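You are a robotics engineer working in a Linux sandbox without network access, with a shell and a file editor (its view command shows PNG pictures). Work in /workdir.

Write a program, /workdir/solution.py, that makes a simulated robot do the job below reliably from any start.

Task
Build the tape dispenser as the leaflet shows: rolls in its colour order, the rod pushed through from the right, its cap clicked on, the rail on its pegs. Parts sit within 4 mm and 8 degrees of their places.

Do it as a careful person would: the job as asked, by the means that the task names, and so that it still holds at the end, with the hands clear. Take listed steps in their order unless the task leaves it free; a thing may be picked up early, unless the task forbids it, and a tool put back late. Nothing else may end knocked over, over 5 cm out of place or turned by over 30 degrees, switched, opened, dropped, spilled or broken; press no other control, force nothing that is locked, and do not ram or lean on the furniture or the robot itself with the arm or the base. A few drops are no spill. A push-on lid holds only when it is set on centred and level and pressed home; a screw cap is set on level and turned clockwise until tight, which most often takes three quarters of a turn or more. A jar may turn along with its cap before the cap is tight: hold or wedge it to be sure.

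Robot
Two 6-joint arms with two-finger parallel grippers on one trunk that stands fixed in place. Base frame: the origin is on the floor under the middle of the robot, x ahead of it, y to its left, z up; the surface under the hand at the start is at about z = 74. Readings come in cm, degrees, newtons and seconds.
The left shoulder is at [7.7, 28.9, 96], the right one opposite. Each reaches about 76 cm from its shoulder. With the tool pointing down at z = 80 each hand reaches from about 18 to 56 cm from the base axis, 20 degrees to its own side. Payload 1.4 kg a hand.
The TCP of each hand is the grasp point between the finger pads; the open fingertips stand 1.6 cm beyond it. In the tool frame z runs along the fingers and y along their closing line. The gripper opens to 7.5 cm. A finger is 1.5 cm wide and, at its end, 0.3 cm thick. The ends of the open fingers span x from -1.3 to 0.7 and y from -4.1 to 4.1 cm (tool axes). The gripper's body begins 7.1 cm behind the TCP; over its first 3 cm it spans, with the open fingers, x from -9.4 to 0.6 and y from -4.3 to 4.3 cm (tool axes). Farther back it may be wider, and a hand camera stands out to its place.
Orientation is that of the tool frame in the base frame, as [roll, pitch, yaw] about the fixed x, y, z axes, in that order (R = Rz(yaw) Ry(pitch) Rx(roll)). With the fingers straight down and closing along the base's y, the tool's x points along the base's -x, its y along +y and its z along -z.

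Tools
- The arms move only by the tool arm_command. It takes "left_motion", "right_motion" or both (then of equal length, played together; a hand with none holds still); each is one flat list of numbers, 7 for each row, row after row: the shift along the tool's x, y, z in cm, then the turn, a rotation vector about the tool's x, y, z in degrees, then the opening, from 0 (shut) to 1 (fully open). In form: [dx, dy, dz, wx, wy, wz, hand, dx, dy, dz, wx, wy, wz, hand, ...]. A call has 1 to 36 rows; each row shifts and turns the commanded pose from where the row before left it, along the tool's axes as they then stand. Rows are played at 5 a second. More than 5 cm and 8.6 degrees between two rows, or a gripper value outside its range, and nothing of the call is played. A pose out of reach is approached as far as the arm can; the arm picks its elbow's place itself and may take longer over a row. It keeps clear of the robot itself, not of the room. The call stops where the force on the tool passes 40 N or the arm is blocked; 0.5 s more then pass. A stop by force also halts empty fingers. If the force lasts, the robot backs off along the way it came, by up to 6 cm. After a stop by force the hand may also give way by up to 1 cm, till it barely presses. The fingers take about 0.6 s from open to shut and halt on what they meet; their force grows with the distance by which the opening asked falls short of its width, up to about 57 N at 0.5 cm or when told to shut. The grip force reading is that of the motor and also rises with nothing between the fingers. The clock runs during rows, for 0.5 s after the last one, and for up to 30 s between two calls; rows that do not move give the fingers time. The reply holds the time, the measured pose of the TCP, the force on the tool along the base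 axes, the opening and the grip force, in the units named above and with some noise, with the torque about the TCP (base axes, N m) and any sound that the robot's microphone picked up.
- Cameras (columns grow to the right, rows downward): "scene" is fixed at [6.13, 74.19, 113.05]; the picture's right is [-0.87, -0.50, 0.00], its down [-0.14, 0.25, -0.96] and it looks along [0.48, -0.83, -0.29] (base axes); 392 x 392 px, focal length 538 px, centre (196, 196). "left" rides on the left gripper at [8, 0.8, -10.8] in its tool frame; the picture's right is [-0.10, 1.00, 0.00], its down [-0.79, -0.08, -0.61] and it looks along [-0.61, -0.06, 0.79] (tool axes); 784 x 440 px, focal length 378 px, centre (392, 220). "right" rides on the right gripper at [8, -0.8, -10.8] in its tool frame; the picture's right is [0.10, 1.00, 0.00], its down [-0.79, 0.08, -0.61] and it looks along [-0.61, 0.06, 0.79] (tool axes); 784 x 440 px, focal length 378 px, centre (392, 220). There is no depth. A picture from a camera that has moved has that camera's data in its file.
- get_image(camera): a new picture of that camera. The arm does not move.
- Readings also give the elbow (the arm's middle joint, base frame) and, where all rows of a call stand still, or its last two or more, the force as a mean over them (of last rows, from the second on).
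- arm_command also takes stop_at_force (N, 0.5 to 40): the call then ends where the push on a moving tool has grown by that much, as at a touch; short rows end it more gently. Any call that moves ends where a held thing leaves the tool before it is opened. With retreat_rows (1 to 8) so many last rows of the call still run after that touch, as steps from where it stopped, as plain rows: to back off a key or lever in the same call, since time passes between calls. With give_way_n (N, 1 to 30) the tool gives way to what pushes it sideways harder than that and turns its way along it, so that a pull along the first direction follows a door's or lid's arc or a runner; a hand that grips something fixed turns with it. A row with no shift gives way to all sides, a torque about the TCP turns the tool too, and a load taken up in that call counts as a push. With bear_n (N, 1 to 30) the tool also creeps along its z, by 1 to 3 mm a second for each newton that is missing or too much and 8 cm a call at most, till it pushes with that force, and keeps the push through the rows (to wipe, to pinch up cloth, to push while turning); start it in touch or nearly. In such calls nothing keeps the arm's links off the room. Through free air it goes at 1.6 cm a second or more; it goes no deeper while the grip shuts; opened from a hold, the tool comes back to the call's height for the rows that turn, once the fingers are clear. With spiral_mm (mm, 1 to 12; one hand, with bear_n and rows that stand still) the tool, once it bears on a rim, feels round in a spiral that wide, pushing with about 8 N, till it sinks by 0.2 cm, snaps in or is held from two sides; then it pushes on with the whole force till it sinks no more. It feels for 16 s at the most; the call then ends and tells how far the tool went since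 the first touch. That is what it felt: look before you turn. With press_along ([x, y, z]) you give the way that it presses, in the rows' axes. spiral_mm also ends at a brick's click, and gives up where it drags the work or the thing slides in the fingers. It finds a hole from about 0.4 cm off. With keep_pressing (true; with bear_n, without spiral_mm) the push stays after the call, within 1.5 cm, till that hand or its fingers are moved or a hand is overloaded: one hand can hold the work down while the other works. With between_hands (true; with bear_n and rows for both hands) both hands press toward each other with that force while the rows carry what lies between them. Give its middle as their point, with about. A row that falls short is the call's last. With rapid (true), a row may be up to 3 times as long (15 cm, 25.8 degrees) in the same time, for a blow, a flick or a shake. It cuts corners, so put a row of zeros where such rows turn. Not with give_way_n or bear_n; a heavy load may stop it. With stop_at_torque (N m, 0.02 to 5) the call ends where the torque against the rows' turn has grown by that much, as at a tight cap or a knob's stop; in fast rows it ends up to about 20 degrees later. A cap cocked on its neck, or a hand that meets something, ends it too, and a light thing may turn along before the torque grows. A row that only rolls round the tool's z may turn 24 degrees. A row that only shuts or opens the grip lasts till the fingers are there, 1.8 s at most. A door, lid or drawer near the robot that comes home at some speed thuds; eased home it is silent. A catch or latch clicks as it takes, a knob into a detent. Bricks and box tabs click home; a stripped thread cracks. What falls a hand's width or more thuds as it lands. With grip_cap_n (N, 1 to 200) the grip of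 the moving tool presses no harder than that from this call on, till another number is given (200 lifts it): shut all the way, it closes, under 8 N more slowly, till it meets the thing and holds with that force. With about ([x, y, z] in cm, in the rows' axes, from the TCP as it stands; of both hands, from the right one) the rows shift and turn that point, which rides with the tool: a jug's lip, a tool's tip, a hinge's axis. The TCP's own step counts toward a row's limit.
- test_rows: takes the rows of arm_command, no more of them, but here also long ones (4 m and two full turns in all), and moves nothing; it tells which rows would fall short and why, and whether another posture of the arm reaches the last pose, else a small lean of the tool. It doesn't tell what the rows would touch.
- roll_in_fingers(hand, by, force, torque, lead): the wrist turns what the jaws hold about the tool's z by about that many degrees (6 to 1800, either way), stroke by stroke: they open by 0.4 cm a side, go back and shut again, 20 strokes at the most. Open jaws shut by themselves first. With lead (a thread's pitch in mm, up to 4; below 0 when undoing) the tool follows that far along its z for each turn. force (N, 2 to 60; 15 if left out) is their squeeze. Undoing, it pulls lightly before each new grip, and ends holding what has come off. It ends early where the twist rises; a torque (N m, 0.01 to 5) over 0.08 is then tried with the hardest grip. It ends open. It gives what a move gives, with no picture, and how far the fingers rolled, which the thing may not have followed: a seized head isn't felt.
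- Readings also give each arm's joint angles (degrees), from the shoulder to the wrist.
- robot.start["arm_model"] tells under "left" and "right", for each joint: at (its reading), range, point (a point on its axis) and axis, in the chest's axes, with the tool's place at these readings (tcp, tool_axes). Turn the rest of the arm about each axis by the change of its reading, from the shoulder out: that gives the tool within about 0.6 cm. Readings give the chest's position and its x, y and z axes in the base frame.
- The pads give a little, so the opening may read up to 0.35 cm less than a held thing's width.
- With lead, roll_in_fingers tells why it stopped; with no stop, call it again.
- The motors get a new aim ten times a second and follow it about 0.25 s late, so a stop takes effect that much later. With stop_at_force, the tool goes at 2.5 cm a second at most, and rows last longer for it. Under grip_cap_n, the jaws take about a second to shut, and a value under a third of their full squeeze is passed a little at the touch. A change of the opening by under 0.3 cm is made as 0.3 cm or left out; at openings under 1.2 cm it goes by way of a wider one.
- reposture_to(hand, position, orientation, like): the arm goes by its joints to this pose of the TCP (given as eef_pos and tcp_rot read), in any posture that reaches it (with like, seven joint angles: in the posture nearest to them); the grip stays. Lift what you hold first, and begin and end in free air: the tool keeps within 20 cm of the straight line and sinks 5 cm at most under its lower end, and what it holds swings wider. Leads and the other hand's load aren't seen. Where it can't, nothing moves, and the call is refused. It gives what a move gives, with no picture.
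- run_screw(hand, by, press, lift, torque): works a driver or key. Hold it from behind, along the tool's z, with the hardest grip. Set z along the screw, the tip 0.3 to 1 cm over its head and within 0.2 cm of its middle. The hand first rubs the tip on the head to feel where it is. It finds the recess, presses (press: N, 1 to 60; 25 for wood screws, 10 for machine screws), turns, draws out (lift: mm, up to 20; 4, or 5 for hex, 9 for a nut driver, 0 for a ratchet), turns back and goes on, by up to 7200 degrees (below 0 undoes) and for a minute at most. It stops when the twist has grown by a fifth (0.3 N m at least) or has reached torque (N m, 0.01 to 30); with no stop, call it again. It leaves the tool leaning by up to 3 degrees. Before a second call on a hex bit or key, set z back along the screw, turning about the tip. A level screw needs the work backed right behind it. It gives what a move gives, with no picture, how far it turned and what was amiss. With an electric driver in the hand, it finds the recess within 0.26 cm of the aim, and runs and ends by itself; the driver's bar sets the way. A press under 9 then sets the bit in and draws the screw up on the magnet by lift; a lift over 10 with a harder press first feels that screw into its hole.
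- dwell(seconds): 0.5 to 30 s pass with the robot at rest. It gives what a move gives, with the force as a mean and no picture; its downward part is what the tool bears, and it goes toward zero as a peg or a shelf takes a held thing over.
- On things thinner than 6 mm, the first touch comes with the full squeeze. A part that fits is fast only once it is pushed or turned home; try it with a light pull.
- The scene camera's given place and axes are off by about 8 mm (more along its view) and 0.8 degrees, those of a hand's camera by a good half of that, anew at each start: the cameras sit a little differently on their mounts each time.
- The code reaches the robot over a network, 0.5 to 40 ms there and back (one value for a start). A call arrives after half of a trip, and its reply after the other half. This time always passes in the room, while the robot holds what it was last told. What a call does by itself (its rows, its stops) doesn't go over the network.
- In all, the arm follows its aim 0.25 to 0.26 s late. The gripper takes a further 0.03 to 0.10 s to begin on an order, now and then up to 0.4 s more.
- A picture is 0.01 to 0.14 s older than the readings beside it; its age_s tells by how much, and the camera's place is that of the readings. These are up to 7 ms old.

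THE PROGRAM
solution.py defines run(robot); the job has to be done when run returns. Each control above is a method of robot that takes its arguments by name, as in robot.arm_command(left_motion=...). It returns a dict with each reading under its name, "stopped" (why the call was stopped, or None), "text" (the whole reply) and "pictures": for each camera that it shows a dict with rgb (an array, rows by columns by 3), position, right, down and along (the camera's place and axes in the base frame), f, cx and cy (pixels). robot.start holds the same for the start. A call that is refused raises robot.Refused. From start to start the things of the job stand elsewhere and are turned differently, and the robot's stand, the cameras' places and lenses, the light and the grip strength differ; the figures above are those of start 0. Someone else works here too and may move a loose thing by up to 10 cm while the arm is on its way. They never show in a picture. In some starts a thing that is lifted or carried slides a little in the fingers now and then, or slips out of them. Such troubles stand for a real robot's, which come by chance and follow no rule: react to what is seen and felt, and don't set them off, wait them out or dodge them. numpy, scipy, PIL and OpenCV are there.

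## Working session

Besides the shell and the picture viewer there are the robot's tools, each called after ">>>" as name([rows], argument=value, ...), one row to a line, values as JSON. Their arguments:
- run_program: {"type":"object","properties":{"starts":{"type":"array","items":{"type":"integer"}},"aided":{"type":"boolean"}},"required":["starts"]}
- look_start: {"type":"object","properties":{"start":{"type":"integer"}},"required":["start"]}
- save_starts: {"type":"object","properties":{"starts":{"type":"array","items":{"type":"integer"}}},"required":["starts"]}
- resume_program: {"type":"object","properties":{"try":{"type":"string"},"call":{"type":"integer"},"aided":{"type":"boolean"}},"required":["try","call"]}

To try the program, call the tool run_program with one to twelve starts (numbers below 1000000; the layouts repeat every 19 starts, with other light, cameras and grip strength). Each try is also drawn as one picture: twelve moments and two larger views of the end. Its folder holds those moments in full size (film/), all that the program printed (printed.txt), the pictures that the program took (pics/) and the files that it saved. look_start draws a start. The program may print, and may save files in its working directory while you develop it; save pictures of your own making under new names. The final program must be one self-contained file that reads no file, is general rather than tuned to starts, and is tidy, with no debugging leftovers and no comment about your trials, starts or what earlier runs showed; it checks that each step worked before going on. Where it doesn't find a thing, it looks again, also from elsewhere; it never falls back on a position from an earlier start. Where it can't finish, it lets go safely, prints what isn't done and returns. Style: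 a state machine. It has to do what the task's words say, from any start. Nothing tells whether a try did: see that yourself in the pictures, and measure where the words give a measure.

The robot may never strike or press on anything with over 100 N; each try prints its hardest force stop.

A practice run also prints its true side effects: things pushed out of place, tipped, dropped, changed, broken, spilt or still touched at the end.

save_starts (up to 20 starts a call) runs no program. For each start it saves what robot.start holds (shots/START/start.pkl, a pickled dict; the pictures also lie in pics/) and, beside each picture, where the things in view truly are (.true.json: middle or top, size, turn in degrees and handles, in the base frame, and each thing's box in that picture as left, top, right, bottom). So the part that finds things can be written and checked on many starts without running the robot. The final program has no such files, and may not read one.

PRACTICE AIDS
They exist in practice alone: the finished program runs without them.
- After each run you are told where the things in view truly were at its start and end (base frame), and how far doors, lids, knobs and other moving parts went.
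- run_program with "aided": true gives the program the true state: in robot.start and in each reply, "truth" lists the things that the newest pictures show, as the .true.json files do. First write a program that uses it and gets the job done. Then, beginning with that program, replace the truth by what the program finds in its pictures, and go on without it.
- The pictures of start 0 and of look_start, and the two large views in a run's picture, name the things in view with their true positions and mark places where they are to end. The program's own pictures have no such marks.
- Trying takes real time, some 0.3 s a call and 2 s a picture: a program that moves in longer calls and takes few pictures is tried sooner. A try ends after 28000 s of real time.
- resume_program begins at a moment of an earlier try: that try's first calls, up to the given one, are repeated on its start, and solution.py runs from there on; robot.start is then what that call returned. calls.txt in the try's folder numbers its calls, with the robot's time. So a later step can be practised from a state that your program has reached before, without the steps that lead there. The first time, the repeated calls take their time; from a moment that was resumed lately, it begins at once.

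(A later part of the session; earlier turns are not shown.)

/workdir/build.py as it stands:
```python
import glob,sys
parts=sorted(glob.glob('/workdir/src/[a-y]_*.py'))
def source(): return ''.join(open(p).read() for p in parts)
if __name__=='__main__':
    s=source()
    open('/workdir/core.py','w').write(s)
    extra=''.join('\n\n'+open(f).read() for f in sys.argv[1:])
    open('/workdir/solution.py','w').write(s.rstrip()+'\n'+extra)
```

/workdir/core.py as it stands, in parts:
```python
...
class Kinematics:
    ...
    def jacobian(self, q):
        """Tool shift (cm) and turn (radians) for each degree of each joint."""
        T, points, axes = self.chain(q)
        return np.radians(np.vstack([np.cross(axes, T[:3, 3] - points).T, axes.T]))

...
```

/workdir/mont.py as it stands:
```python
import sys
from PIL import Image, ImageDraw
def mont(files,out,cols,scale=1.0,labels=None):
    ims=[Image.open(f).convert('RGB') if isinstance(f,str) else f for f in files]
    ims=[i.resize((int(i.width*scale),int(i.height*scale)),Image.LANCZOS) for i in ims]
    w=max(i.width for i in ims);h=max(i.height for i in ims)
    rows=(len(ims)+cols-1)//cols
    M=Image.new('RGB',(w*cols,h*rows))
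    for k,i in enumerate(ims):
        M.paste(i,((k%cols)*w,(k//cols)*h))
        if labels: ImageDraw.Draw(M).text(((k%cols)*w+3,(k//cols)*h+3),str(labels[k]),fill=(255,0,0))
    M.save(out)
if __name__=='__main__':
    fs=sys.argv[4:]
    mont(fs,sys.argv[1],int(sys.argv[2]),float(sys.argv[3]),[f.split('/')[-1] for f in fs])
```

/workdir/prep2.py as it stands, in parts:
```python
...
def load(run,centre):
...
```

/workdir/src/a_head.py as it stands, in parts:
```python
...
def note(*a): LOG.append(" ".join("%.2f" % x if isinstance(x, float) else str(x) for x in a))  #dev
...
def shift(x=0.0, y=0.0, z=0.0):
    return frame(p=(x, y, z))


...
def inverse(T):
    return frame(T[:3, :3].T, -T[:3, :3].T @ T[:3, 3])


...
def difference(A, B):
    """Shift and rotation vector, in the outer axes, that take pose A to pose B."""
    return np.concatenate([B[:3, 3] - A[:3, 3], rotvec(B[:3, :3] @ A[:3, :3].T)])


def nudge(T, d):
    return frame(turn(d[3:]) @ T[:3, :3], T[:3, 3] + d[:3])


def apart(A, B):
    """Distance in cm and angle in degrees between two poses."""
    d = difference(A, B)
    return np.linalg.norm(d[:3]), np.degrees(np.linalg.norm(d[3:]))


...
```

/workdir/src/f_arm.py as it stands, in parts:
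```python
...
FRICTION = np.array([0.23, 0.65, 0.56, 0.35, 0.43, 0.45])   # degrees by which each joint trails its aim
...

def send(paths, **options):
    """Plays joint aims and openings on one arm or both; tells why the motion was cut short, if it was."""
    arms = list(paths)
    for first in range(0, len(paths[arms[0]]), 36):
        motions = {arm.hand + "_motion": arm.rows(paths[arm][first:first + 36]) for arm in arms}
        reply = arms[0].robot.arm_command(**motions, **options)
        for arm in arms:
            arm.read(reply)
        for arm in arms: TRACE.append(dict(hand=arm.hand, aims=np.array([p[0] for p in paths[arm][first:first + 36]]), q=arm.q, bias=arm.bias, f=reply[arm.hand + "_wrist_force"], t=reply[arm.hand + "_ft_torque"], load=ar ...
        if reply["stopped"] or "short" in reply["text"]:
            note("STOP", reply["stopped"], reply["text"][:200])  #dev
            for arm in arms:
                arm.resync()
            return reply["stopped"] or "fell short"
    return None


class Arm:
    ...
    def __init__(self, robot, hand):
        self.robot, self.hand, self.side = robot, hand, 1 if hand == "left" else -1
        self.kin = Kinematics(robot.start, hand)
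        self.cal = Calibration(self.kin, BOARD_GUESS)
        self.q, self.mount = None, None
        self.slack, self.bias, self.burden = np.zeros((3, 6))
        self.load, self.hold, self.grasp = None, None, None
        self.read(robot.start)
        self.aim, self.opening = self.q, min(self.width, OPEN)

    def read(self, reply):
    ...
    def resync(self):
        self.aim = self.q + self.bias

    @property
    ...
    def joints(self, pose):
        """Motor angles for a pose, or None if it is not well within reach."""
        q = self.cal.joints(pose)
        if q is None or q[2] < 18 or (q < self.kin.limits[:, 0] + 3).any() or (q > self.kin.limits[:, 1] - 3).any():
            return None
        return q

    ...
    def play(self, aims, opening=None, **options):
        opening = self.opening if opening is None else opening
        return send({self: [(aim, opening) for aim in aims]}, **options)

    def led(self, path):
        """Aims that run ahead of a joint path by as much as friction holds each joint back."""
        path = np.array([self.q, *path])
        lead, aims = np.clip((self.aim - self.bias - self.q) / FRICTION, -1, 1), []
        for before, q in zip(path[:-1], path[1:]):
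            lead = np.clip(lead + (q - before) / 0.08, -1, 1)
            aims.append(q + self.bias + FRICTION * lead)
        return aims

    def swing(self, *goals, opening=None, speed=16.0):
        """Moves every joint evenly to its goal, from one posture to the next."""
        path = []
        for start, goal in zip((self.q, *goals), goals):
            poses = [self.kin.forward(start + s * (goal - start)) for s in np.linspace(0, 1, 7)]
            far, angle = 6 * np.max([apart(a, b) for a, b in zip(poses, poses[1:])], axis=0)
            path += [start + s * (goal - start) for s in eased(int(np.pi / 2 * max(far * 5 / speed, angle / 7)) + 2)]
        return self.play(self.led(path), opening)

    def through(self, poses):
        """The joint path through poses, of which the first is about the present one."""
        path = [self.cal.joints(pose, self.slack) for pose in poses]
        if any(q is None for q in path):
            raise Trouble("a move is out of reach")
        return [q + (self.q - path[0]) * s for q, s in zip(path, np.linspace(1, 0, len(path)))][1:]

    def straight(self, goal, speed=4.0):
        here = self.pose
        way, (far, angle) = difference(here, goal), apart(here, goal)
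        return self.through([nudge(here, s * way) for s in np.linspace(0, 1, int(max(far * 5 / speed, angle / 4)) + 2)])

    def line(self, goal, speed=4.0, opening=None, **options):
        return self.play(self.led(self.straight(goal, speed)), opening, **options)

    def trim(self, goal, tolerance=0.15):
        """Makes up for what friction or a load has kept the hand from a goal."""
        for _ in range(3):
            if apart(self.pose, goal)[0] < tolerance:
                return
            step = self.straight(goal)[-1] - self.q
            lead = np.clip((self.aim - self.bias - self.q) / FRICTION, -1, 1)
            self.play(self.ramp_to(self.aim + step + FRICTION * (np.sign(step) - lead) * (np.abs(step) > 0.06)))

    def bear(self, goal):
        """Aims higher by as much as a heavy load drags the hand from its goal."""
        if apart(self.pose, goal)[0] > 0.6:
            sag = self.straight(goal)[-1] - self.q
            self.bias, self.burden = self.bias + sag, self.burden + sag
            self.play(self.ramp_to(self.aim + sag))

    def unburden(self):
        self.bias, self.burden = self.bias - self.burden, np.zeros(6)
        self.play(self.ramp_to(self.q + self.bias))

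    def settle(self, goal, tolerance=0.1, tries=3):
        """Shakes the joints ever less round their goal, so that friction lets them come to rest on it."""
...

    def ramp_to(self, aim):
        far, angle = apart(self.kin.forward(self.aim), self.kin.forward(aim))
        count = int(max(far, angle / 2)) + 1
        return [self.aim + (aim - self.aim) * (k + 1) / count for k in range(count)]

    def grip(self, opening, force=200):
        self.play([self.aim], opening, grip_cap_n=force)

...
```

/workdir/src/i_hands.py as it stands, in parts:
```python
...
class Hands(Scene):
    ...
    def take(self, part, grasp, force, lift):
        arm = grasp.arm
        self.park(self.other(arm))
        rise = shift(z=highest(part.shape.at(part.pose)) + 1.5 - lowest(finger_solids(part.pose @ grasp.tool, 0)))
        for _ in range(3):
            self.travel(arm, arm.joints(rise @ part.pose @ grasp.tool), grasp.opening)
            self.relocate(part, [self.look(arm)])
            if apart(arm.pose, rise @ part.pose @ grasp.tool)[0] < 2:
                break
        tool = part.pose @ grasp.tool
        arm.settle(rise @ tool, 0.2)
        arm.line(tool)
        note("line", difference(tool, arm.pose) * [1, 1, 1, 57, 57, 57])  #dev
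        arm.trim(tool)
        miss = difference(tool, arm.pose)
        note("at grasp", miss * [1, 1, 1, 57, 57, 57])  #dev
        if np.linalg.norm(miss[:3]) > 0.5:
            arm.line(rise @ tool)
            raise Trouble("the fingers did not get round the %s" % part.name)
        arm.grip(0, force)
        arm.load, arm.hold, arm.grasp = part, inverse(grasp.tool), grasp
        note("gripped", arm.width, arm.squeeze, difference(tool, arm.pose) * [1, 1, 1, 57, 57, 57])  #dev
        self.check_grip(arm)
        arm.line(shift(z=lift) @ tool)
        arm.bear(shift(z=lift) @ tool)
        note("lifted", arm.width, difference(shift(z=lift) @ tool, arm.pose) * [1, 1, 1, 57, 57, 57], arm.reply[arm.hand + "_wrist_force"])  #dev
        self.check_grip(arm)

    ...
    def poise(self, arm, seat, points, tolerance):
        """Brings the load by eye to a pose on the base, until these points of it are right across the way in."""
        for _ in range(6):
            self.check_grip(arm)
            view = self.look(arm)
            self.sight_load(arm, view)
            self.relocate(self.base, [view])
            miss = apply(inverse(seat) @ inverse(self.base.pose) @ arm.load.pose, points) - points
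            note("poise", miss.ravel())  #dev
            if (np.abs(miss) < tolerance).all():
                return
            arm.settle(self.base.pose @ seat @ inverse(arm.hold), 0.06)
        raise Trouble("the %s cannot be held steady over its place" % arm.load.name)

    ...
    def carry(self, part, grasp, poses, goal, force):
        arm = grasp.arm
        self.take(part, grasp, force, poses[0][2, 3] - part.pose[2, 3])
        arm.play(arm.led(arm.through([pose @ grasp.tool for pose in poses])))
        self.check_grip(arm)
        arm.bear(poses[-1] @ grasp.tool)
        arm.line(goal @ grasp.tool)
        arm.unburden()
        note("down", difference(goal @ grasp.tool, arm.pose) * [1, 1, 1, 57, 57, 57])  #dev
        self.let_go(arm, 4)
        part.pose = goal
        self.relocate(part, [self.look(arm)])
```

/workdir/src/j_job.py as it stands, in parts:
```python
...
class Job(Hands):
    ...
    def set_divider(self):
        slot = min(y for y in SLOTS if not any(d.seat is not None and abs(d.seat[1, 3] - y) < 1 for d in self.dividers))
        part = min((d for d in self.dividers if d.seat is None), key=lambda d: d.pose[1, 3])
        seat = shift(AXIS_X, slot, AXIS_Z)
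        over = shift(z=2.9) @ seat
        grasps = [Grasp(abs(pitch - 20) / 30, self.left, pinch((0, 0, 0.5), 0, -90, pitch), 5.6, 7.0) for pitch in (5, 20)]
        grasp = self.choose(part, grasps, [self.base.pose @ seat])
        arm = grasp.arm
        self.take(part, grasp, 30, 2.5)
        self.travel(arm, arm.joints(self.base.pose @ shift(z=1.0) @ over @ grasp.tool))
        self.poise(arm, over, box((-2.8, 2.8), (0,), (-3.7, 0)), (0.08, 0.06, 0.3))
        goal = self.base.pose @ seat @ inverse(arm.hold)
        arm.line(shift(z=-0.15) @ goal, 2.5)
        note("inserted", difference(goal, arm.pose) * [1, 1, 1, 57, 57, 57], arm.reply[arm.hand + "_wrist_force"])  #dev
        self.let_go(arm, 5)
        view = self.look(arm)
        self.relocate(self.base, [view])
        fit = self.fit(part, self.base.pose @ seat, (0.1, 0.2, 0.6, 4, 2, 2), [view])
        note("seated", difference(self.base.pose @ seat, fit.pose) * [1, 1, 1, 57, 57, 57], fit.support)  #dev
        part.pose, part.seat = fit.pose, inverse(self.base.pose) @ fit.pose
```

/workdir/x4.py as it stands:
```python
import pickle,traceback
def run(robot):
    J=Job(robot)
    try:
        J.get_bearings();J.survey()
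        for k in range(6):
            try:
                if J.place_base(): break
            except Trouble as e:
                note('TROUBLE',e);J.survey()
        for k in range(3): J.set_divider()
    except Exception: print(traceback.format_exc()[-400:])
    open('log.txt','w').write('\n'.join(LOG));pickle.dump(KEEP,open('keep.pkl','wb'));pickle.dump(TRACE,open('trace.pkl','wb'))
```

>>> run_program(starts=[8])

```text
start 8: the program ran to its end; ended at 197 s after 84 calls; force stops 0; side effects: tape divider is still touched; picture: runs/014_start8/film.png
truly, at the start (base frame, cm): dispenser base middle [34.9, 4.6, 76.8], turned 97.0 degrees; divider middle [39.3, 38.8, 78.5], turned -88.0 degrees; divider middle [39.4, 34.8, 78.5], turned -88.0 degrees; divider middle [39.5, 30.8, 78.5], turned -88.0 degrees; divider middle [39.6, 26.8, 78.5], turned -88.0 degrees; divider middle [39.7, 22.8, 78.5], turned -88.0 degrees; divider middle [39.8, 18.8, 78.5], turned -88.0 degrees; washi tape middle [27.5, -27.2, 77.2], turned -177.0 degrees; washi tape middle [27.8, -38.4, 77.2], turned -177.0 degrees; washi tape middle [27.2, -16.0, 77.2], turned -177.0 degrees; washi tape middle [27.7, -32.8, 77.2], turned -177.0 degrees; washi tape middle [27.4, -21.6, 77.2], turned -177.0 degrees; dispenser rod middle [45.5, -26.2, 76.2], turned -90.0 degrees; front rail middle [21.7, 11.1, 76.3], turned 61.0 degrees; end cap middle [26.7, 22.5, 76.2], turned -88.0 degrees; blue project board middle [32.3, 0.1, 75.1], turned -88.0 degrees
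truly, at the end (base frame, cm): dispenser base middle [33.2, 1.3, 76.8], turned -89.0 degrees; divider middle [39.3, 38.8, 78.5], turned -88.0 degrees; divider middle [39.4, 34.8, 78.5], turned -88.0 degrees; divider middle [39.5, 30.8, 78.5], turned -88.0 degrees; divider middle [39.6, 26.8, 78.5], turned -88.0 degrees; divider middle [39.7, 22.8, 78.5], turned -88.0 degrees; divider middle [34.7, -7.1, 82.9], turned -88.0 degrees; washi tape middle [27.5, -27.2, 77.2], turned -179.0 degrees; washi tape middle [27.8, -38.4, 77.2], turned -179.0 degrees; washi tape middle [27.2, -16.0, 77.2], turned -179.0 degrees; washi tape middle [27.7, -32.8, 77.2], turned -179.0 degrees; washi tape middle [27.4, -21.6, 77.2], turned -179.0 degrees; dispenser rod middle [45.5, -26.2, 76.2], turned -97.0 degrees; front rail middle [21.7, 11.2, 76.3], turned 61.0 degrees; end cap middle [26.7, 22.5, 76.2], turned -88.0 degrees; blue project board middle [32.3, 0.1, 75.1], turned -88.0 degrees
  File "solution.py", line 1538, in set_divider
    self.poise(arm, over, box((-2.8, 2.8), (0,), (-3.7, 0)), (0.08, 0.06, 0.3))
    ~~~~~~~~~~^^^^^^^^^^^^^^^^^^^^^^^^^^^^^^^^^^^^^^^^^^^^^^^^^^^^^^^^^^^^^^^^^
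  File "solution.py", line 1381, in poise
    raise Trouble("the %s cannot be held steady over its place" % arm.load.name)
<run_path>.Trouble: the divider cannot be held steady over its place
```

```bash
cd /workdir && grep -v found runs/014_start8/log.txt | tail -n +10 | cut -c1-170
```

```text
site [1.02 1.09 0.  ] 0.00 1912.96
convey base right 0.04 0.00 4.94 [0.05 2.12 0.  ] 60.00 2.20
look 8 right True [ 0.08 -0.06 -0.01] 59.90
relocate base [-0.05  0.07  0.    0.    0.   -0.02] 0.98 216
line [ 0.03  0.11  0.45  0.34 -0.45  0.04]
at grasp [-0.03 -0.01 -0.13 -0.12 -0.1   0.02]
gripped 4.54 52.10 [-0.08  0.   -0.15  0.03  0.2  -0.01]
lifted 4.54 [-0.21 -0.21 -1.16 -0.86  1.3   0.15] [-2.8, -3.0, -10.0]
down [ 0.15 -0.3   0.15 -0.4  -1.    0.07]
look 9 right True [ 0.05 -0.1   0.06] 85.20
relocate base [ 0.48 -0.95  0.    0.    0.    0.5 ] 1.00 214
site [1.02 1.09 0.  ] 0.00 228.80
convey base left 0.00 0.00 4.94 [1.02 1.09 0.  ] -0.00 2.20
look 10 left True [ 0.   -0.02 -0.02] 98.00
relocate base [-0.   -0.    0.    0.    0.   -0.12] 1.00 208
line [-0.11  0.09  0.08  0.06  0.33  0.05]
at grasp [-0.04  0.07 -0.12  0.17  0.1  -0.  ]
gripped 4.54 52.00 [-0.01 -0.04 -0.14 -0.08  0.05  0.01]
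lifted 4.54 [-0.08  0.2  -0.6   0.85  0.34  0.1 ] [-1.2, 0.7, -10.2]
down [-0.22 -0.11  0.02 -0.28  0.58 -0.08]
look 11 left True [ 0.09  0.14 -0.03] 119.40
relocate base [-0.11  0.02  0.    0.    0.   -0.27] 1.00 204
site [1.09 1.05 0.  ] 0.00 0.01
chose divider left 0.00 0.00
look 12 left True [-0.   -0.02  0.13] 123.60
relocate divider [-0.02 -0.   -0.03  0.06 -0.    0.56] 0.84 125
line [-0.17  0.09  0.13  0.02 -0.14  0.05]
at grasp [ 0.06 -0.03 -0.01 -0.03  0.12 -0.03]
gripped 5.54 30.20 [ 0.06 -0.07  0.01 -0.14  0.18 -0.1 ]
lifted 5.54 [-0.14 -0.01 -0.09 -0.06  0.57 -0.09] [1.6, 0.7, -4.4]
look 13 left True [0.07 0.1  0.01] 142.70
hold [ 0.01 -0.03  0.1  -0.19 -0.51 -0.32] 0.99 150 [0.01 0.04 0.03 0.37 0.27 0.43]
relocate base [-0.04  0.03  0.    0.    0.    0.46] 0.99 90
poise [0.12 0.25 1.03 0.06 0.25 1.03 0.12 0.19 1.11 0.06 0.19 1.11]
look 14 left True [ 0.07  0.13 -0.03] 152.80
hold [ 0.    0.    0.   -0.06  0.02 -0.01] 1.00 150 [0.01 0.04 0.03 0.37 0.27 0.43]
relocate base [ 0.01 -0.02  0.    0.    0.   -0.08] 1.00 72
poise [-0.08  0.06 -0.12 -0.07  0.05 -0.12 -0.08  0.07 -0.13 -0.07  0.06 -0.13]
look 15 left True [ 0.    0.05 -0.03] 163.10
hold [-0.    0.01  0.01 -0.09 -0.06  0.04] 0.99 150 [0.01 0.04 0.03 0.37 0.27 0.44]
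relocate base [0.   0.   0.   0.   0.   0.01] 1.00 71
poise [-0.24  0.09 -0.11 -0.23  0.09 -0.11 -0.24  0.06 -0.13 -0.23  0.05 -0.13]
look 16 left True [ 0.02  0.03 -0.02] 173.20
hold [ 0.   -0.01 -0.01  0.07  0.05 -0.04] 0.99 150 [0.01 0.04 0.03 0.37 0.27 0.43]
relocate base [-0.   -0.    0.    0.    0.   -0.01] 1.00 72
poise [-0.09  0.03 -0.07 -0.07  0.02 -0.07 -0.09  0.01 -0.1  -0.07 -0.   -0.1 ]
look 17 left True [ 0.06  0.11 -0.02] 183.30
hold [-0.    0.    0.   -0.   -0.01  0.04] 1.00 150 [0.01 0.04 0.03 0.37 0.27 0.44]
relocate base [ 0.   -0.    0.    0.    0.   -0.01] 0.99 72
poise [-0.13  0.11  0.02 -0.13  0.1   0.02 -0.13  0.14  0.02 -0.13  0.13  0.02]
look 18 left True [-0.05  0.02 -0.01] 186.80
hold [-0.    0.    0.    0.02  0.01  0.06] 1.00 150 [0.01 0.04 0.03 0.37 0.27 0.43]
relocate base [-0.01  0.01  0.    0.    0.    0.05] 0.97 71
poise [-0.08 -0.06 -0.02 -0.09 -0.05 -0.02 -0.08 -0.07 -0.02 -0.09 -0.07 -0.02]
```

```bash
cd /workdir && cat > t24.py <<'EOF'
from dbg import *
import sys,glob
T=pickle.load(open(glob.glob('runs/%s*'%sys.argv[1])[0]+'/trace.pkl','rb'))
print(T[-1]['text'][:900])
for h in('left','right'):
    D=[t for t in T if t['hand']==h]
    E=np.array([t['aims'][-1]-t['q'] for t in D])
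    tau=np.array([np.degrees(t['J']).T@np.r_[np.array(t['f'])/100,t['t']] for t in D])
    print(h,len(D))
    for j in range(6):
        A=np.c_[np.radians(E[:,j]),np.ones(len(E))];c=np.linalg.lstsq(A,-tau[:,j],rcond=None)[0];r=A@c+tau[:,j]
        print(' j%d k=%.1f Nm/rad, zero at %.2f deg, rms %.3f (of %.3f)'%(j+1,c[0],-np.degrees(c[1]/c[0]),r.std(),tau[:,j].std()))
for t in T[-20:]:
    print(len(t['aims']),t['aims'][-1]-t['q'],t['bias'],(t['J']@(t['aims'][-1]-t['bias']-t['q']))[:3])
EOF
python3 t24.py 014_start8
```

```text
time: 197.0
left_eef_pos: [34.23, -8.35, 85.47]
left_tcp_rot: [177.1, 22.2, 88.9]
left_wrist_force: [-4.3, 5.4, -0.7]
left_ft_torque: [-0.04, 0.0, 0.02]
left_gripper_width: 5.54
left_grip_force: 30.6
left_joint angles: [52.8, 39.1, 0.0, 80.8, 40.6, 78.8, -35.8]
left_elbow: [17.3, 15.1, 116.49]
right_eef_pos: [26.47, -36.19, 96.31]
right_tcp_rot: [179.5, -1.2, -149.7]
right_wrist_force: [0.8, -0.1, -0.3]
right_ft_torque: [-0.03, -0.02, -0.01]
right_gripper_width: 6.64
right_grip_force: 0.0
right_joint angles: [-9.1, -4.3, 0.0, 112.8, 72.8, 90.4, -39.3]
right_elbow: [6.0, -30.0, 122.3]
left joints allow a turn about the tool's z of: [80.0, -160.0]
chest position: [0.0, 0.01, 96.01]
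chest axes: [[1.0, 0.0, 0.0], [0.0, 1.0, 0.0], [0.0, 0.0, 1.0]]
left 44
 j1 k=12.3 Nm/rad, zero at -0.16 deg, rms 0.251 (of 0.253)
 j2 k=49.2 Nm/rad, zero at 0.46 deg, rms 0.719 (of 1.085)
 j3 k=73.4 Nm/rad, zero at 0.36 deg, rms 1.073 (of 1.291)
 j4 k=4.8 Nm/rad, zero at 0.56 deg, rms 0.860 (of 0.863)
 j5 k=4.7 Nm/rad, zero at 0.32 deg, rms 0.117 (of 0.120)
 j6 k=1.7 Nm/rad, zero at 0.19 deg, rms 0.098 (of 0.098)
right 21
 j1 k=17.2 Nm/rad, zero at 0.11 deg, rms 0.338 (of 0.342)
 j2 k=42.8 Nm/rad, zero at 0.76 deg, rms 0.979 (of 1.489)
 j3 k=103.2 Nm/rad, zero at -0.25 deg, rms 1.291 (of 1.736)
 j4 k=42.9 Nm/rad, zero at 0.39 deg, rms 1.249 (of 1.309)
 j5 k=8.6 Nm/rad, zero at -0.33 deg, rms 0.146 (of 0.183)
 j6 k=-0.3 Nm/rad, zero at -17.57 deg, rms 0.161 (of 0.161)
2 [ 0.37 -0.53  0.31 -1.13 -0.18  0.35] [ 0.18 -0.06  0.73 -1.18  0.05  0.2 ] [ 0.31 -0.29  0.45]
1 [ 0.33 -0.6   0.39 -1.23 -0.05  0.42] [ 0.18 -0.06  0.73 -1.18  0.05  0.2 ] [ 0.33 -0.23  0.46]
4 [ 0.24 -0.87  0.41 -1.25  0.32  0.67] [ 0.18 -0.06  0.73 -1.18  0.05  0.2 ] [ 0.38 -0.09  0.61]
27 [ 0.32  0.8   0.97 -1.43  0.51  0.24] [ 0.18 -0.06  0.73 -1.18  0.05  0.2 ] [-0.09  0.14 -0.78]
14 [ 0.31  0.22  0.25 -0.84  0.27  0.07] [ 0.18 -0.06  0.73 -1.18  0.05  0.2 ] [ 0.01 -0.08 -0.01]
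14 [ 0.2   0.34 -0.09 -0.58  0.19  0.36] [ 0.28  0.15  0.37 -0.92  0.21  0.1 ] [ 0.07 -0.02  0.05]
14 [ 0.09  0.12  0.33 -0.86  0.13  0.08] [ 0.24  0.24  0.14 -0.75  0.2   0.23] [0.07 0.09 0.01]
14 [-0.    0.13  0.47 -1.01 -0.06  0.06] [ 0.16  0.18  0.23 -0.81  0.17  0.15] [ 0.04  0.07 -0.06]
14 [ 0.1   0.1   0.43 -0.83  0.11 -0.03] [ 0.04  0.14  0.41 -0.96 -0.01  0.08] [-0.04  0.04  0.01]
14 [ 0.03  0.15  0.2  -0.96  0.17  0.28] [ 0.07  0.12  0.42 -0.89  0.05  0.03] [ 0.12 -0.07  0.09]
14 [ 0.03  0.2   0.16 -0.67  0.3   0.07] [ 0.05  0.14  0.31 -0.93  0.11  0.15] [0.04 0.07 0.  ]
14 [-0.05  0.22  0.13 -0.8  -0.07 -0.08] [ 0.04  0.18  0.2  -0.73  0.25  0.09] [ 0.03 -0.06  0.01]
14 [-0.05  0.2   0.1  -0.7   0.18  0.03] [-0.    0.2   0.17 -0.77  0.09  0.  ] [0.06 0.03 0.03]
14 [-0.01 -0.04  0.33 -0.88  0.15  0.1 ] [-0.03  0.2   0.13 -0.74  0.13  0.02] [-0.02 -0.01  0.1 ]
14 [ 0.01 -0.05  0.37 -0.88  0.07 -0.05] [-0.01  0.02  0.28 -0.84  0.14  0.08] [-0.04 -0.01  0.01]
14 [-0.19  0.28 -0.01 -0.66 -0.03 -0.26] [-0.   -0.01  0.32 -0.86  0.11  0.01] [ 0.14  0.03 -0.08]
14 [-0.03  0.14  0.19 -0.68  0.05 -0.1 ] [-0.1   0.13  0.16 -0.76  0.04 -0.12] [-0.08  0.01 -0.03]
14 [-0.25  0.17  0.15 -0.64 -0.   -0.16] [-0.05  0.14  0.18 -0.7   0.04 -0.11] [ 0.12  0.1  -0.01]
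14 [-0.1   0.21  0.05 -0.59  0.02 -0.27] [-0.2   0.16  0.16 -0.66  0.01 -0.14] [-0.05 -0.07  0.01]
14 [-0.27  0.28  0.09 -0.54 -0.17 -0.2 ] [-0.15  0.18  0.1  -0.62  0.01 -0.21] [ 0.01  0.06 -0.07]
```

```bash
cd /workdir && python3 - <<'EOF'
s=open('src/f_arm.py').read()
s=s.replace('''def send(paths''','''class Lag:
    """By how many degrees each joint trails its aim: a bias from loads, and friction against its motion."""

    def __init__(self):
        self.value = np.c_[np.zeros(6), FRICTION]
        self.cov = np.tile(np.diag([0.5, 0.12]) ** 2, (6, 1, 1))

    def at(self, lead):
        return self.value[:, 0] + self.value[:, 1] * lead

    def lead(self, lag):
        return np.clip((lag - self.value[:, 0]) / self.value[:, 1], -1, 1)

    def doubt(self, bias, friction=0.0):
        self.cov = self.cov + np.diag([bias, friction]) ** 2

    def learn(self, lead, lag):
        """Takes in the lag of the joints that were sliding when a move ended."""
        H = np.c_[np.ones(6), lead]
        spread = np.einsum("jab,jb->ja", self.cov, H)
        gain = spread / ((H * spread).sum(1) + 0.04 ** 2)[:, None] * (np.abs(lead) == 1)[:, None]
        self.value = self.value + gain * (lag - self.at(lead))[:, None]
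        self.value[:, 1] = np.clip(self.value[:, 1], 0.3 * FRICTION, 2.5 * FRICTION)
        self.cov = self.cov - gain[:, :, None] * spread[:, None, :]


def send(paths''')
s=s.replace("self.q, self.mount = None, None\n        self.slack, self.bias, self.burden = np.zeros((3, 6))","self.q, self.slack, self.mount, self.lag = None, np.zeros(6), None, Lag()")
s=s.replace("self.aim = self.q + self.bias\n","self.aim = self.q + self.lag.at(0)\n        self.lag.doubt(0.5)\n")
s=s.replace("bias=arm.bias","bias=arm.lag.value.copy()")
old=s[s.index('    def led(self'):s.index('    def swing(')]
new='''    def led(self, path, lead=None):
        """Aims that run ahead of a joint path by as much as each joint trails, and the joints' last directions."""
        lead, aims = self.lag.lead(self.aim - self.q) if lead is None else lead, []
        for before, q in zip([self.q, *path], path):
            lead = np.clip(lead + (q - before) / 0.08, -1, 1)
            aims.append(q + self.lag.at(lead))
        return aims, lead

    def follow(self, path, opening=None, free=True, lead=None, **options):
        """Moves along a joint path and comes to rest. A move in free air teaches the lag."""
        start, (aims, lead) = self.q, self.led(path, lead)
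        stopped = self.play(aims + aims[-1:] * 2, opening, **options)
        way = np.abs(self.q - start).max()
        self.lag.doubt(min(0.02 + 0.02 * way, 0.4), min(0.005 + 0.003 * way, 0.06))
        if free and not stopped:
            stuck = (np.abs(self.q - start) < 0.02) & (np.abs(path[-1] - start) > 0.02)
            driven = np.abs(np.diff([start, *path], axis=0)).sum(0) > 0.02
            self.lag.learn(lead * driven, self.aim - self.q + 0.08 * lead * stuck)
        return stopped

'''
s=s.replace(old,new)
s=s.replace("return self.play(self.led(path), opening)","return self.follow(path, opening)")
old=s[s.index('    def straight('):s.index('    def ramp_to(')]
new='''    def straight(self, goal, speed=4.0):
        here = self.pose
        way, (far, angle) = difference(here, goal), apart(here, goal)
        return self.through([nudge(here, s * way) for s in np.linspace(0, 1, int(max(far * 5 / speed, angle / 4)) + 2)])

    def line(self, goal, speed=4.0, opening=None, **options):
        return self.follow(self.straight(goal, speed), opening, **options)

    def trim(self, goal, tolerance=0.1):
        """Creeps up to a pose, moving only the joints that are off."""
        levers = np.maximum(np.linalg.norm(self.kin.jacobian(self.q)[:3], axis=0), np.radians(10))
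        for _ in range(5):
            far, angle = apart(self.pose, goal)
            note("  trim", far, angle)  #dev
            if far < tolerance and angle < 6 * tolerance:
                return
            if far > 1:
                self.line(goal)
                continue
            step = self.straight(goal)[-1] - self.q
            off = np.abs(step) * levers > tolerance / 3
            step = off * (self.cal.joints(goal, np.where(off, np.sign(step), self.slack)) - self.q)
            lead = np.where(off, np.sign(step), self.lag.lead(self.aim - self.q))
            self.follow([self.q + step / 2, self.q + step], lead=lead)

'''
s=s.replace(old,new)
old=s[s.index('    def ramp_to('):s.index('    def grip(')]
s=s.replace(old,'')
open('src/f_arm.py','w').write(s)
s=open('src/i_hands.py').read()
s=s.replace("arm.settle(rise @ tool, 0.2)\n        arm.line(tool)","arm.trim(rise @ tool, 0.15)\n        arm.line(tool, free=False)")
s=s.replace('''        arm.trim(tool)
''','')
s=s.replace('''        arm.line(shift(z=lift) @ tool)
        arm.bear(shift(z=lift) @ tool)
''','''        arm.lag.doubt(0.5)
        arm.line(shift(z=lift) @ tool)
        arm.trim(shift(z=lift) @ tool, 0.4)
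''')
s=s.replace("arm.play(arm.led(arm.through([pose @ grasp.tool for pose in poses])))","arm.follow(arm.through([pose @ grasp.tool for pose in poses]))")
s=s.replace('''        arm.bear(poses[-1] @ grasp.tool)
        arm.line(goal @ grasp.tool)
        arm.unburden()
''','''        arm.trim(poses[-1] @ grasp.tool, 0.3)
        arm.line(goal @ grasp.tool, free=False)
        arm.lag.value[:, 0] = unloaded
        arm.follow([arm.q, arm.q], free=False, lead=np.zeros(6))
''')
s=s.replace('''        arm = grasp.arm
        self.take(part, grasp, force, poses''','''        arm, unloaded = grasp.arm, grasp.arm.lag.at(0)
        self.take(part, grasp, force, poses''')
s=s.replace('''        arm.resync()
        arm.grip(arm.grasp.opening)
''','''        arm.play([arm.q + arm.lag.at(0)])
        arm.grip(arm.grasp.opening)
        arm.lag.doubt(0.5)
''')
s=s.replace("        arm.follow([arm.q, arm.q], free=False, lead=np.zeros(6))\n","")
s=s.replace("arm.settle(self.base.pose @ seat @ inverse(arm.hold), 0.06)","arm.trim(self.base.pose @ seat @ inverse(arm.hold), 0.05)")
open('src/i_hands.py','w').write(s)
s=open('src/j_job.py').read()
s=s.replace("arm.line(shift(z=-0.15) @ goal, 2.5)","arm.line(shift(z=-0.15) @ goal, 2.5, free=False)")
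s=s.replace("shift(z=1.0) @ over @ grasp.tool","shift(z=0.5) @ over @ grasp.tool")
open('src/j_job.py','w').write(s)
EOF
python3 build.py x4.py && python3 -c "import solution"
```

```text
(no output)
```

>>> run_program(starts=[11])

```text
start 11: the program ran to its end; ended at 131 s after 74 calls; force stops 0; side effects: tape divider is still touched; picture: runs/015_start11/film.png
truly, at the start (base frame, cm): dispenser base middle [38.6, 6.0, 76.8], turned -90.0 degrees; divider middle [41.3, 43.0, 78.5], turned -90.0 degrees; divider middle [41.3, 39.0, 78.5], turned -90.0 degrees; divider middle [41.3, 35.0, 78.5], turned -90.0 degrees; divider middle [41.3, 31.0, 78.5], turned -90.0 degrees; divider middle [41.3, 27.0, 78.5], turned -90.0 degrees; divider middle [41.3, 23.0, 78.5], turned -90.0 degrees; washi tape middle [27.7, -22.7, 77.2], turned -180.0 degrees; washi tape middle [27.7, -33.9, 77.2], turned -180.0 degrees; washi tape middle [27.8, -11.5, 77.2], turned -180.0 degrees; washi tape middle [27.7, -28.3, 77.2], turned -180.0 degrees; washi tape middle [27.8, -17.1, 77.2], turned -180.0 degrees; dispenser rod middle [45.7, -22.2, 76.2], turned -91.0 degrees; front rail middle [23.0, 17.5, 76.3], turned -81.0 degrees; end cap middle [28.3, 27.0, 76.2], turned -90.0 degrees; blue project board middle [33.3, 4.5, 75.1], turned -90.0 degrees
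truly, at the end (base frame, cm): dispenser base middle [32.6, 3.3, 76.8], turned -90.0 degrees; divider middle [41.3, 43.0, 78.5], turned -90.0 degrees; divider middle [41.3, 39.0, 78.5], turned -90.0 degrees; divider middle [41.3, 35.0, 78.5], turned -90.0 degrees; divider middle [41.3, 31.0, 78.5], turned -90.0 degrees; divider middle [41.3, 27.0, 78.5], turned -90.0 degrees; divider middle [33.7, -5.1, 82.7], turned -89.0 degrees; washi tape middle [27.7, -22.7, 77.2], turned 179.0 degrees; washi tape middle [27.7, -33.9, 77.2], turned 179.0 degrees; washi tape middle [27.8, -11.5, 77.2], turned 179.0 degrees; washi tape middle [27.7, -28.3, 77.2], turned 179.0 degrees; washi tape middle [27.7, -17.1, 77.2], turned 179.0 degrees; dispenser rod middle [45.7, -22.2, 76.2], turned -101.0 degrees; front rail middle [23.0, 17.5, 76.3], turned -81.0 degrees; end cap middle [28.3, 27.0, 76.2], turned -90.0 degrees; blue project board middle [33.3, 4.5, 75.1], turned -90.0 degrees
  File "solution.py", line 1552, in set_divider
    self.poise(arm, over, box((-2.8, 2.8), (0,), (-3.7, 0)), (0.08, 0.06, 0.3))
    ~~~~~~~~~~^^^^^^^^^^^^^^^^^^^^^^^^^^^^^^^^^^^^^^^^^^^^^^^^^^^^^^^^^^^^^^^^^
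  File "solution.py", line 1395, in poise
    raise Trouble("the %s cannot be held steady over its place" % arm.load.name)
<run_path>.Trouble: the divider cannot be held steady over its place
```

```bash
cd /workdir && cat > lg.sh <<'EOF'
#!/bin/bash
# compact log: trims joined on one line
grep -v '^found' /workdir/runs/$1*/log.txt | awk '/^  trim/{printf "t(%s,%s) ",$2,$3;next}{print}' | sed 's/  */ /g;s/\[ /[/g;s/0\.\([0-9]\)/.\1/g' | cut -c1-${2:-210}
EOF
chmod +x lg.sh; ./lg.sh 015_start11 | tail -n +10
```

```text
site [-.7 -1.23 0. ] .57 4.69
convey base left .00 .00 4.94 [-.7 -1.23 0. ] -.00 2.20
look 8 left True [.01 .01 .02] 59.20
relocate base [-.06 -.04 0. 0. 0. -.02] 1.00 216
t(.57,.80) t(.04,.52) line [-.12 -.02 -.08 -.07 .16 .37]
at grasp [-.12 -.02 -.08 -.07 .16 .37]
gripped 4.56 49.50 [-.09 -.09 -.12 -.21 .03 .27]
t(2.12,1.54) t(.81,1.23) t(.22,.50) lifted 4.56 [-.2 .06 -.05 .09 .48 -.04] [4.4, -4.7, -7.7]
t(.17,.22) down [-.07 -.12 .39 -.87 -.39 .1 ]
look 9 left True [.05 .15 -.01] 76.50
relocate base [-.04 -.06 0. 0. 0. .18] 1.00 218
site [-.5 -1.28 0. ] .61 .64
chose divider left .00 .00
look 10 left True [-.03 .01 .16] 81.40
relocate divider [-.02 -.01 -.03 .05 -0. .76] .98 122
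t(.23,.94) t(.23,.15) t(.13,.31) line [.02 -.1 .35 -.34 .11 .07]
at grasp [.02 -.1 .35 -.34 .11 .07]
gripped 5.54 29.20 [-.05 -.16 .18 -.39 .13 .07]
t(.32,.52) lifted 5.54 [-.22 -.08 -.22 -.38 .33 .1 ] [.4, -.4, -2.2]
look 11 left True [.02 .01 -.04] 96.00
hold [0. -.05 -.02 -.3 -.25 -.26] .99 151 [.01 .04 .03 .4 .29 .47]
relocate base [-.05 .03 0. 0. 0. .39] 1.00 84
poise [.23 .39 .25 .17 .34 .25 .23 .34 .34 .17 .29 .34]
t(.44,1.35) t(.06,.33) t(.13,.40) t(.11,.10) t(.10,.19) look 12 left True [0. .17 -.05] 102.80
hold [0. -.02 -.02 .15 -.01 -.02] .96 152 [.01 .04 .03 .39 .29 .47]
relocate base [.02 .01 0. 0. 0. -.11] 1.00 87
poise [-.25 .52 -.11 -.24 .47 -.11 -.25 .52 -.13 -.24 .47 -.13]
t(.51,.79) t(.28,.44) t(.17,.46) t(.22,.43) t(.04,.16) look 13 left True [.05 -.06 .07] 108.30
hold [-0. .01 .01 -.1 -.05 0. ] .97 152 [.01 .04 .03 .39 .3 .48]
relocate base [-.01 -.02 0. 0. 0. .07] 1.00 85
poise [.15 -.24 .13 .12 -.21 .13 .15 -.25 .17 .12 -.23 .17]
t(.28,.58) t(.12,.24) t(.03,.20) look 14 left True [-.03 .09 -.12] 111.10
hold [0. -.01 -0. .08 .05 .06] .99 152 [.01 .04 .03 .39 .3 .48]
relocate base [0. .02 0. 0. 0. -.04] 1.00 87
poise [-.17 .22 -.26 -.14 .18 -.26 -.17 .24 -.31 -.14 .2 -.31]
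t(.35,.75) t(.19,.25) t(.08,.18) t(.17,.27) t(.24,.43) look 15 left True [0. .04 -.01] 117.90
hold [-.01 .01 -.02 .94 -.06 -.01] .99 152 [.01 .04 .03 .41 .31 .49]
relocate base [-.01 -.02 0. 0. 0. .06] .99 81
poise [.07 -.02 .12 .05 -.06 .12 .07 -.03 .15 .05 -.07 .15]
t(.18,.80) t(.14,.23) t(.13,.08) t(.11,.10) t(.17,.21) look 16 left True [.07 -.02 .01] 124.60
hold [0. -.03 -.03 .8 -.04 -.17] .97 152 [.01 .04 .03 .42 .32 .54]
relocate base [0. -0. 0. 0. 0. -.01] 1.00 82
poise [.22 -.15 -.06 .2 -.19 -.06 .22 -.15 -.04 .2 -.2 -.04]
t(.30,.76) t(.16,.30) t(.10,.17) t(.23,.34) t(.16,.42) 
```

```bash
cd /workdir && ls -la && ls src runs 2>/dev/null && wc -l src/*.py && cat build.py
```

```text
total 364
drwxr-xr-x  8 agent agent  4096 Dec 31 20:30 .
drwxr-xr-x 22 root  root   4096 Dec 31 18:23 ..
-rw-r--r--  1 agent agent   338 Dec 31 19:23 build.py
-rw-r--r--  1 agent agent 76680 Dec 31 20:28 core.py
-rw-r--r--  1 agent agent  1417 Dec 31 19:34 dbg.py
-rw-r--r--  1 agent agent  1048 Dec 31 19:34 dims.py
-rw-r--r--  1 agent agent  1041 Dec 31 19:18 e1.py
-rw-r--r--  1 agent agent  2217 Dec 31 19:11 fit1.py
-rw-r--r--  1 agent agent  5541 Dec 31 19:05 grid.py
-rw-r--r--  1 agent agent  1608 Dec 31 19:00 kin.py
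-rw-r--r--  1 agent agent  1377 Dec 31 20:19 kv.py
-rwxr-xr-x  1 agent agent   220 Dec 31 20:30 lg.sh
-rw-r--r--  1 agent agent  1722 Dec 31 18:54 lib0.py
-rw-r--r--  1 agent agent  3083 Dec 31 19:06 lib1.py
-rw-r--r--  1 agent agent   859 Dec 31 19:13 meas.py
-rw-r--r--  1 agent agent   725 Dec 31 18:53 mont.py
-rw-r--r--  1 agent agent   375 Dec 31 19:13 p11.py
drwxr-xr-x  2 agent agent  4096 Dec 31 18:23 pics
-rw-r--r--  1 agent agent   619 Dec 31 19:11 prep.py
-rw-r--r--  1 agent agent  1370 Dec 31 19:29 prep2.py
drwxr-xr-x 23 agent agent  4096 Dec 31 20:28 runs
drwxr-xr-x 21 agent agent  4096 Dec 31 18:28 shots
-rw-r--r--  1 agent agent 77175 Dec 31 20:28 solution.py
drwxr-xr-x  2 agent agent  4096 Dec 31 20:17 src
drwxr-xr-x  3 agent agent  4096 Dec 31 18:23 start0
-rw-r--r--  1 agent agent   590 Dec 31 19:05 t1.py
-rw-r--r--  1 agent agent  2316 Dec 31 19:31 t10.py
-rw-r--r--  1 agent agent  1196 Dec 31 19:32 t11.py
-rw-r--r--  1 agent agent  2029 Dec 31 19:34 t12.py
-rw-r--r--  1 agent agent   646 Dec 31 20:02 t13.py
-rw-r--r--  1 agent agent   478 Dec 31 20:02 t14.py
-rw-r--r--  1 agent agent  1239 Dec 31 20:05 t15.py
-rw-r--r--  1 agent agent   429 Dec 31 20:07 t16.py
-rw-r--r--  1 agent agent   988 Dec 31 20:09 t17.py
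-rw-r--r--  1 agent agent   612 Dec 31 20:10 t18.py
-rw-r--r--  1 agent agent   709 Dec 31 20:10 t19.py
-rw-r--r--  1 agent agent   683 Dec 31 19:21 t2.py
-rw-r--r--  1 agent agent  1379 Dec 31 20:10 t20.py
-rw-r--r--  1 agent agent  1154 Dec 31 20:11 t21.py
-rw-r--r--  1 agent agent   826 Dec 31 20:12 t22.py
-rw-r--r--  1 agent agent  1125 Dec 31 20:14 t23.py
-rw-r--r--  1 agent agent   744 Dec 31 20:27 t24.py
-rw-r--r--  1 agent agent  1077 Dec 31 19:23 t3.py
-rw-r--r--  1 agent agent   634 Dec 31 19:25 t4.py
-rw-r--r--  1 agent agent  1423 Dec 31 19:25 t5.py
-rw-r--r--  1 agent agent  2215 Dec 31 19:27 t6.py
-rw-r--r--  1 agent agent  1218 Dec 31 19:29 t7.py
-rw-r--r--  1 agent agent  2204 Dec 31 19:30 t8.py
-rw-r--r--  1 agent agent  2443 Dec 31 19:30 t9.py
drwxr-xr-x  2 agent agent  4096 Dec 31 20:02 v
-rw-r--r--  1 agent agent  1836 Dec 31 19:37 x1.py
-rw-r--r--  1 agent agent  1823 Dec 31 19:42 x2.py
-rw-r--r--  1 agent agent  1084 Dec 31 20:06 x3.py
-rw-r--r--  1 agent agent   495 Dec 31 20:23 x4.py
runs:
002_start1
003_start0
004_start11
005_start11
006_start7
006_start9
007_start18
008_start7
009_start11
010_start7
011_start0
011_start11
011_start5
011_start8
012_start0
012_start17
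012_start2
012_start8
013_start8
014_start8
015_start11

src:
a_head.py
b_kin.py
c_view.py
d_fit.py
e_parts.py
f_arm.py
g_find.py
h_scene.py
i_hands.py
j_job.py
  178 src/a_head.py
  150 src/b_kin.py
  234 src/c_view.py
  162 src/d_fit.py
  101 src/e_parts.py
  229 src/f_arm.py
   79 src/g_find.py
  154 src/h_scene.py
  164 src/i_hands.py
  112 src/j_job.py
 1563 total
import glob,sys
parts=sorted(glob.glob('/workdir/src/[a-y]_*.py'))
def source(): return ''.join(open(p).read() for p in parts)
if __name__=='__main__':
    s=source()
    open('/workdir/core.py','w').write(s)
    extra=''.join('\n\n'+open(f).read() for f in sys.argv[1:])
    open('/workdir/solution.py','w').write(s.rstrip()+'\n'+extra)
```

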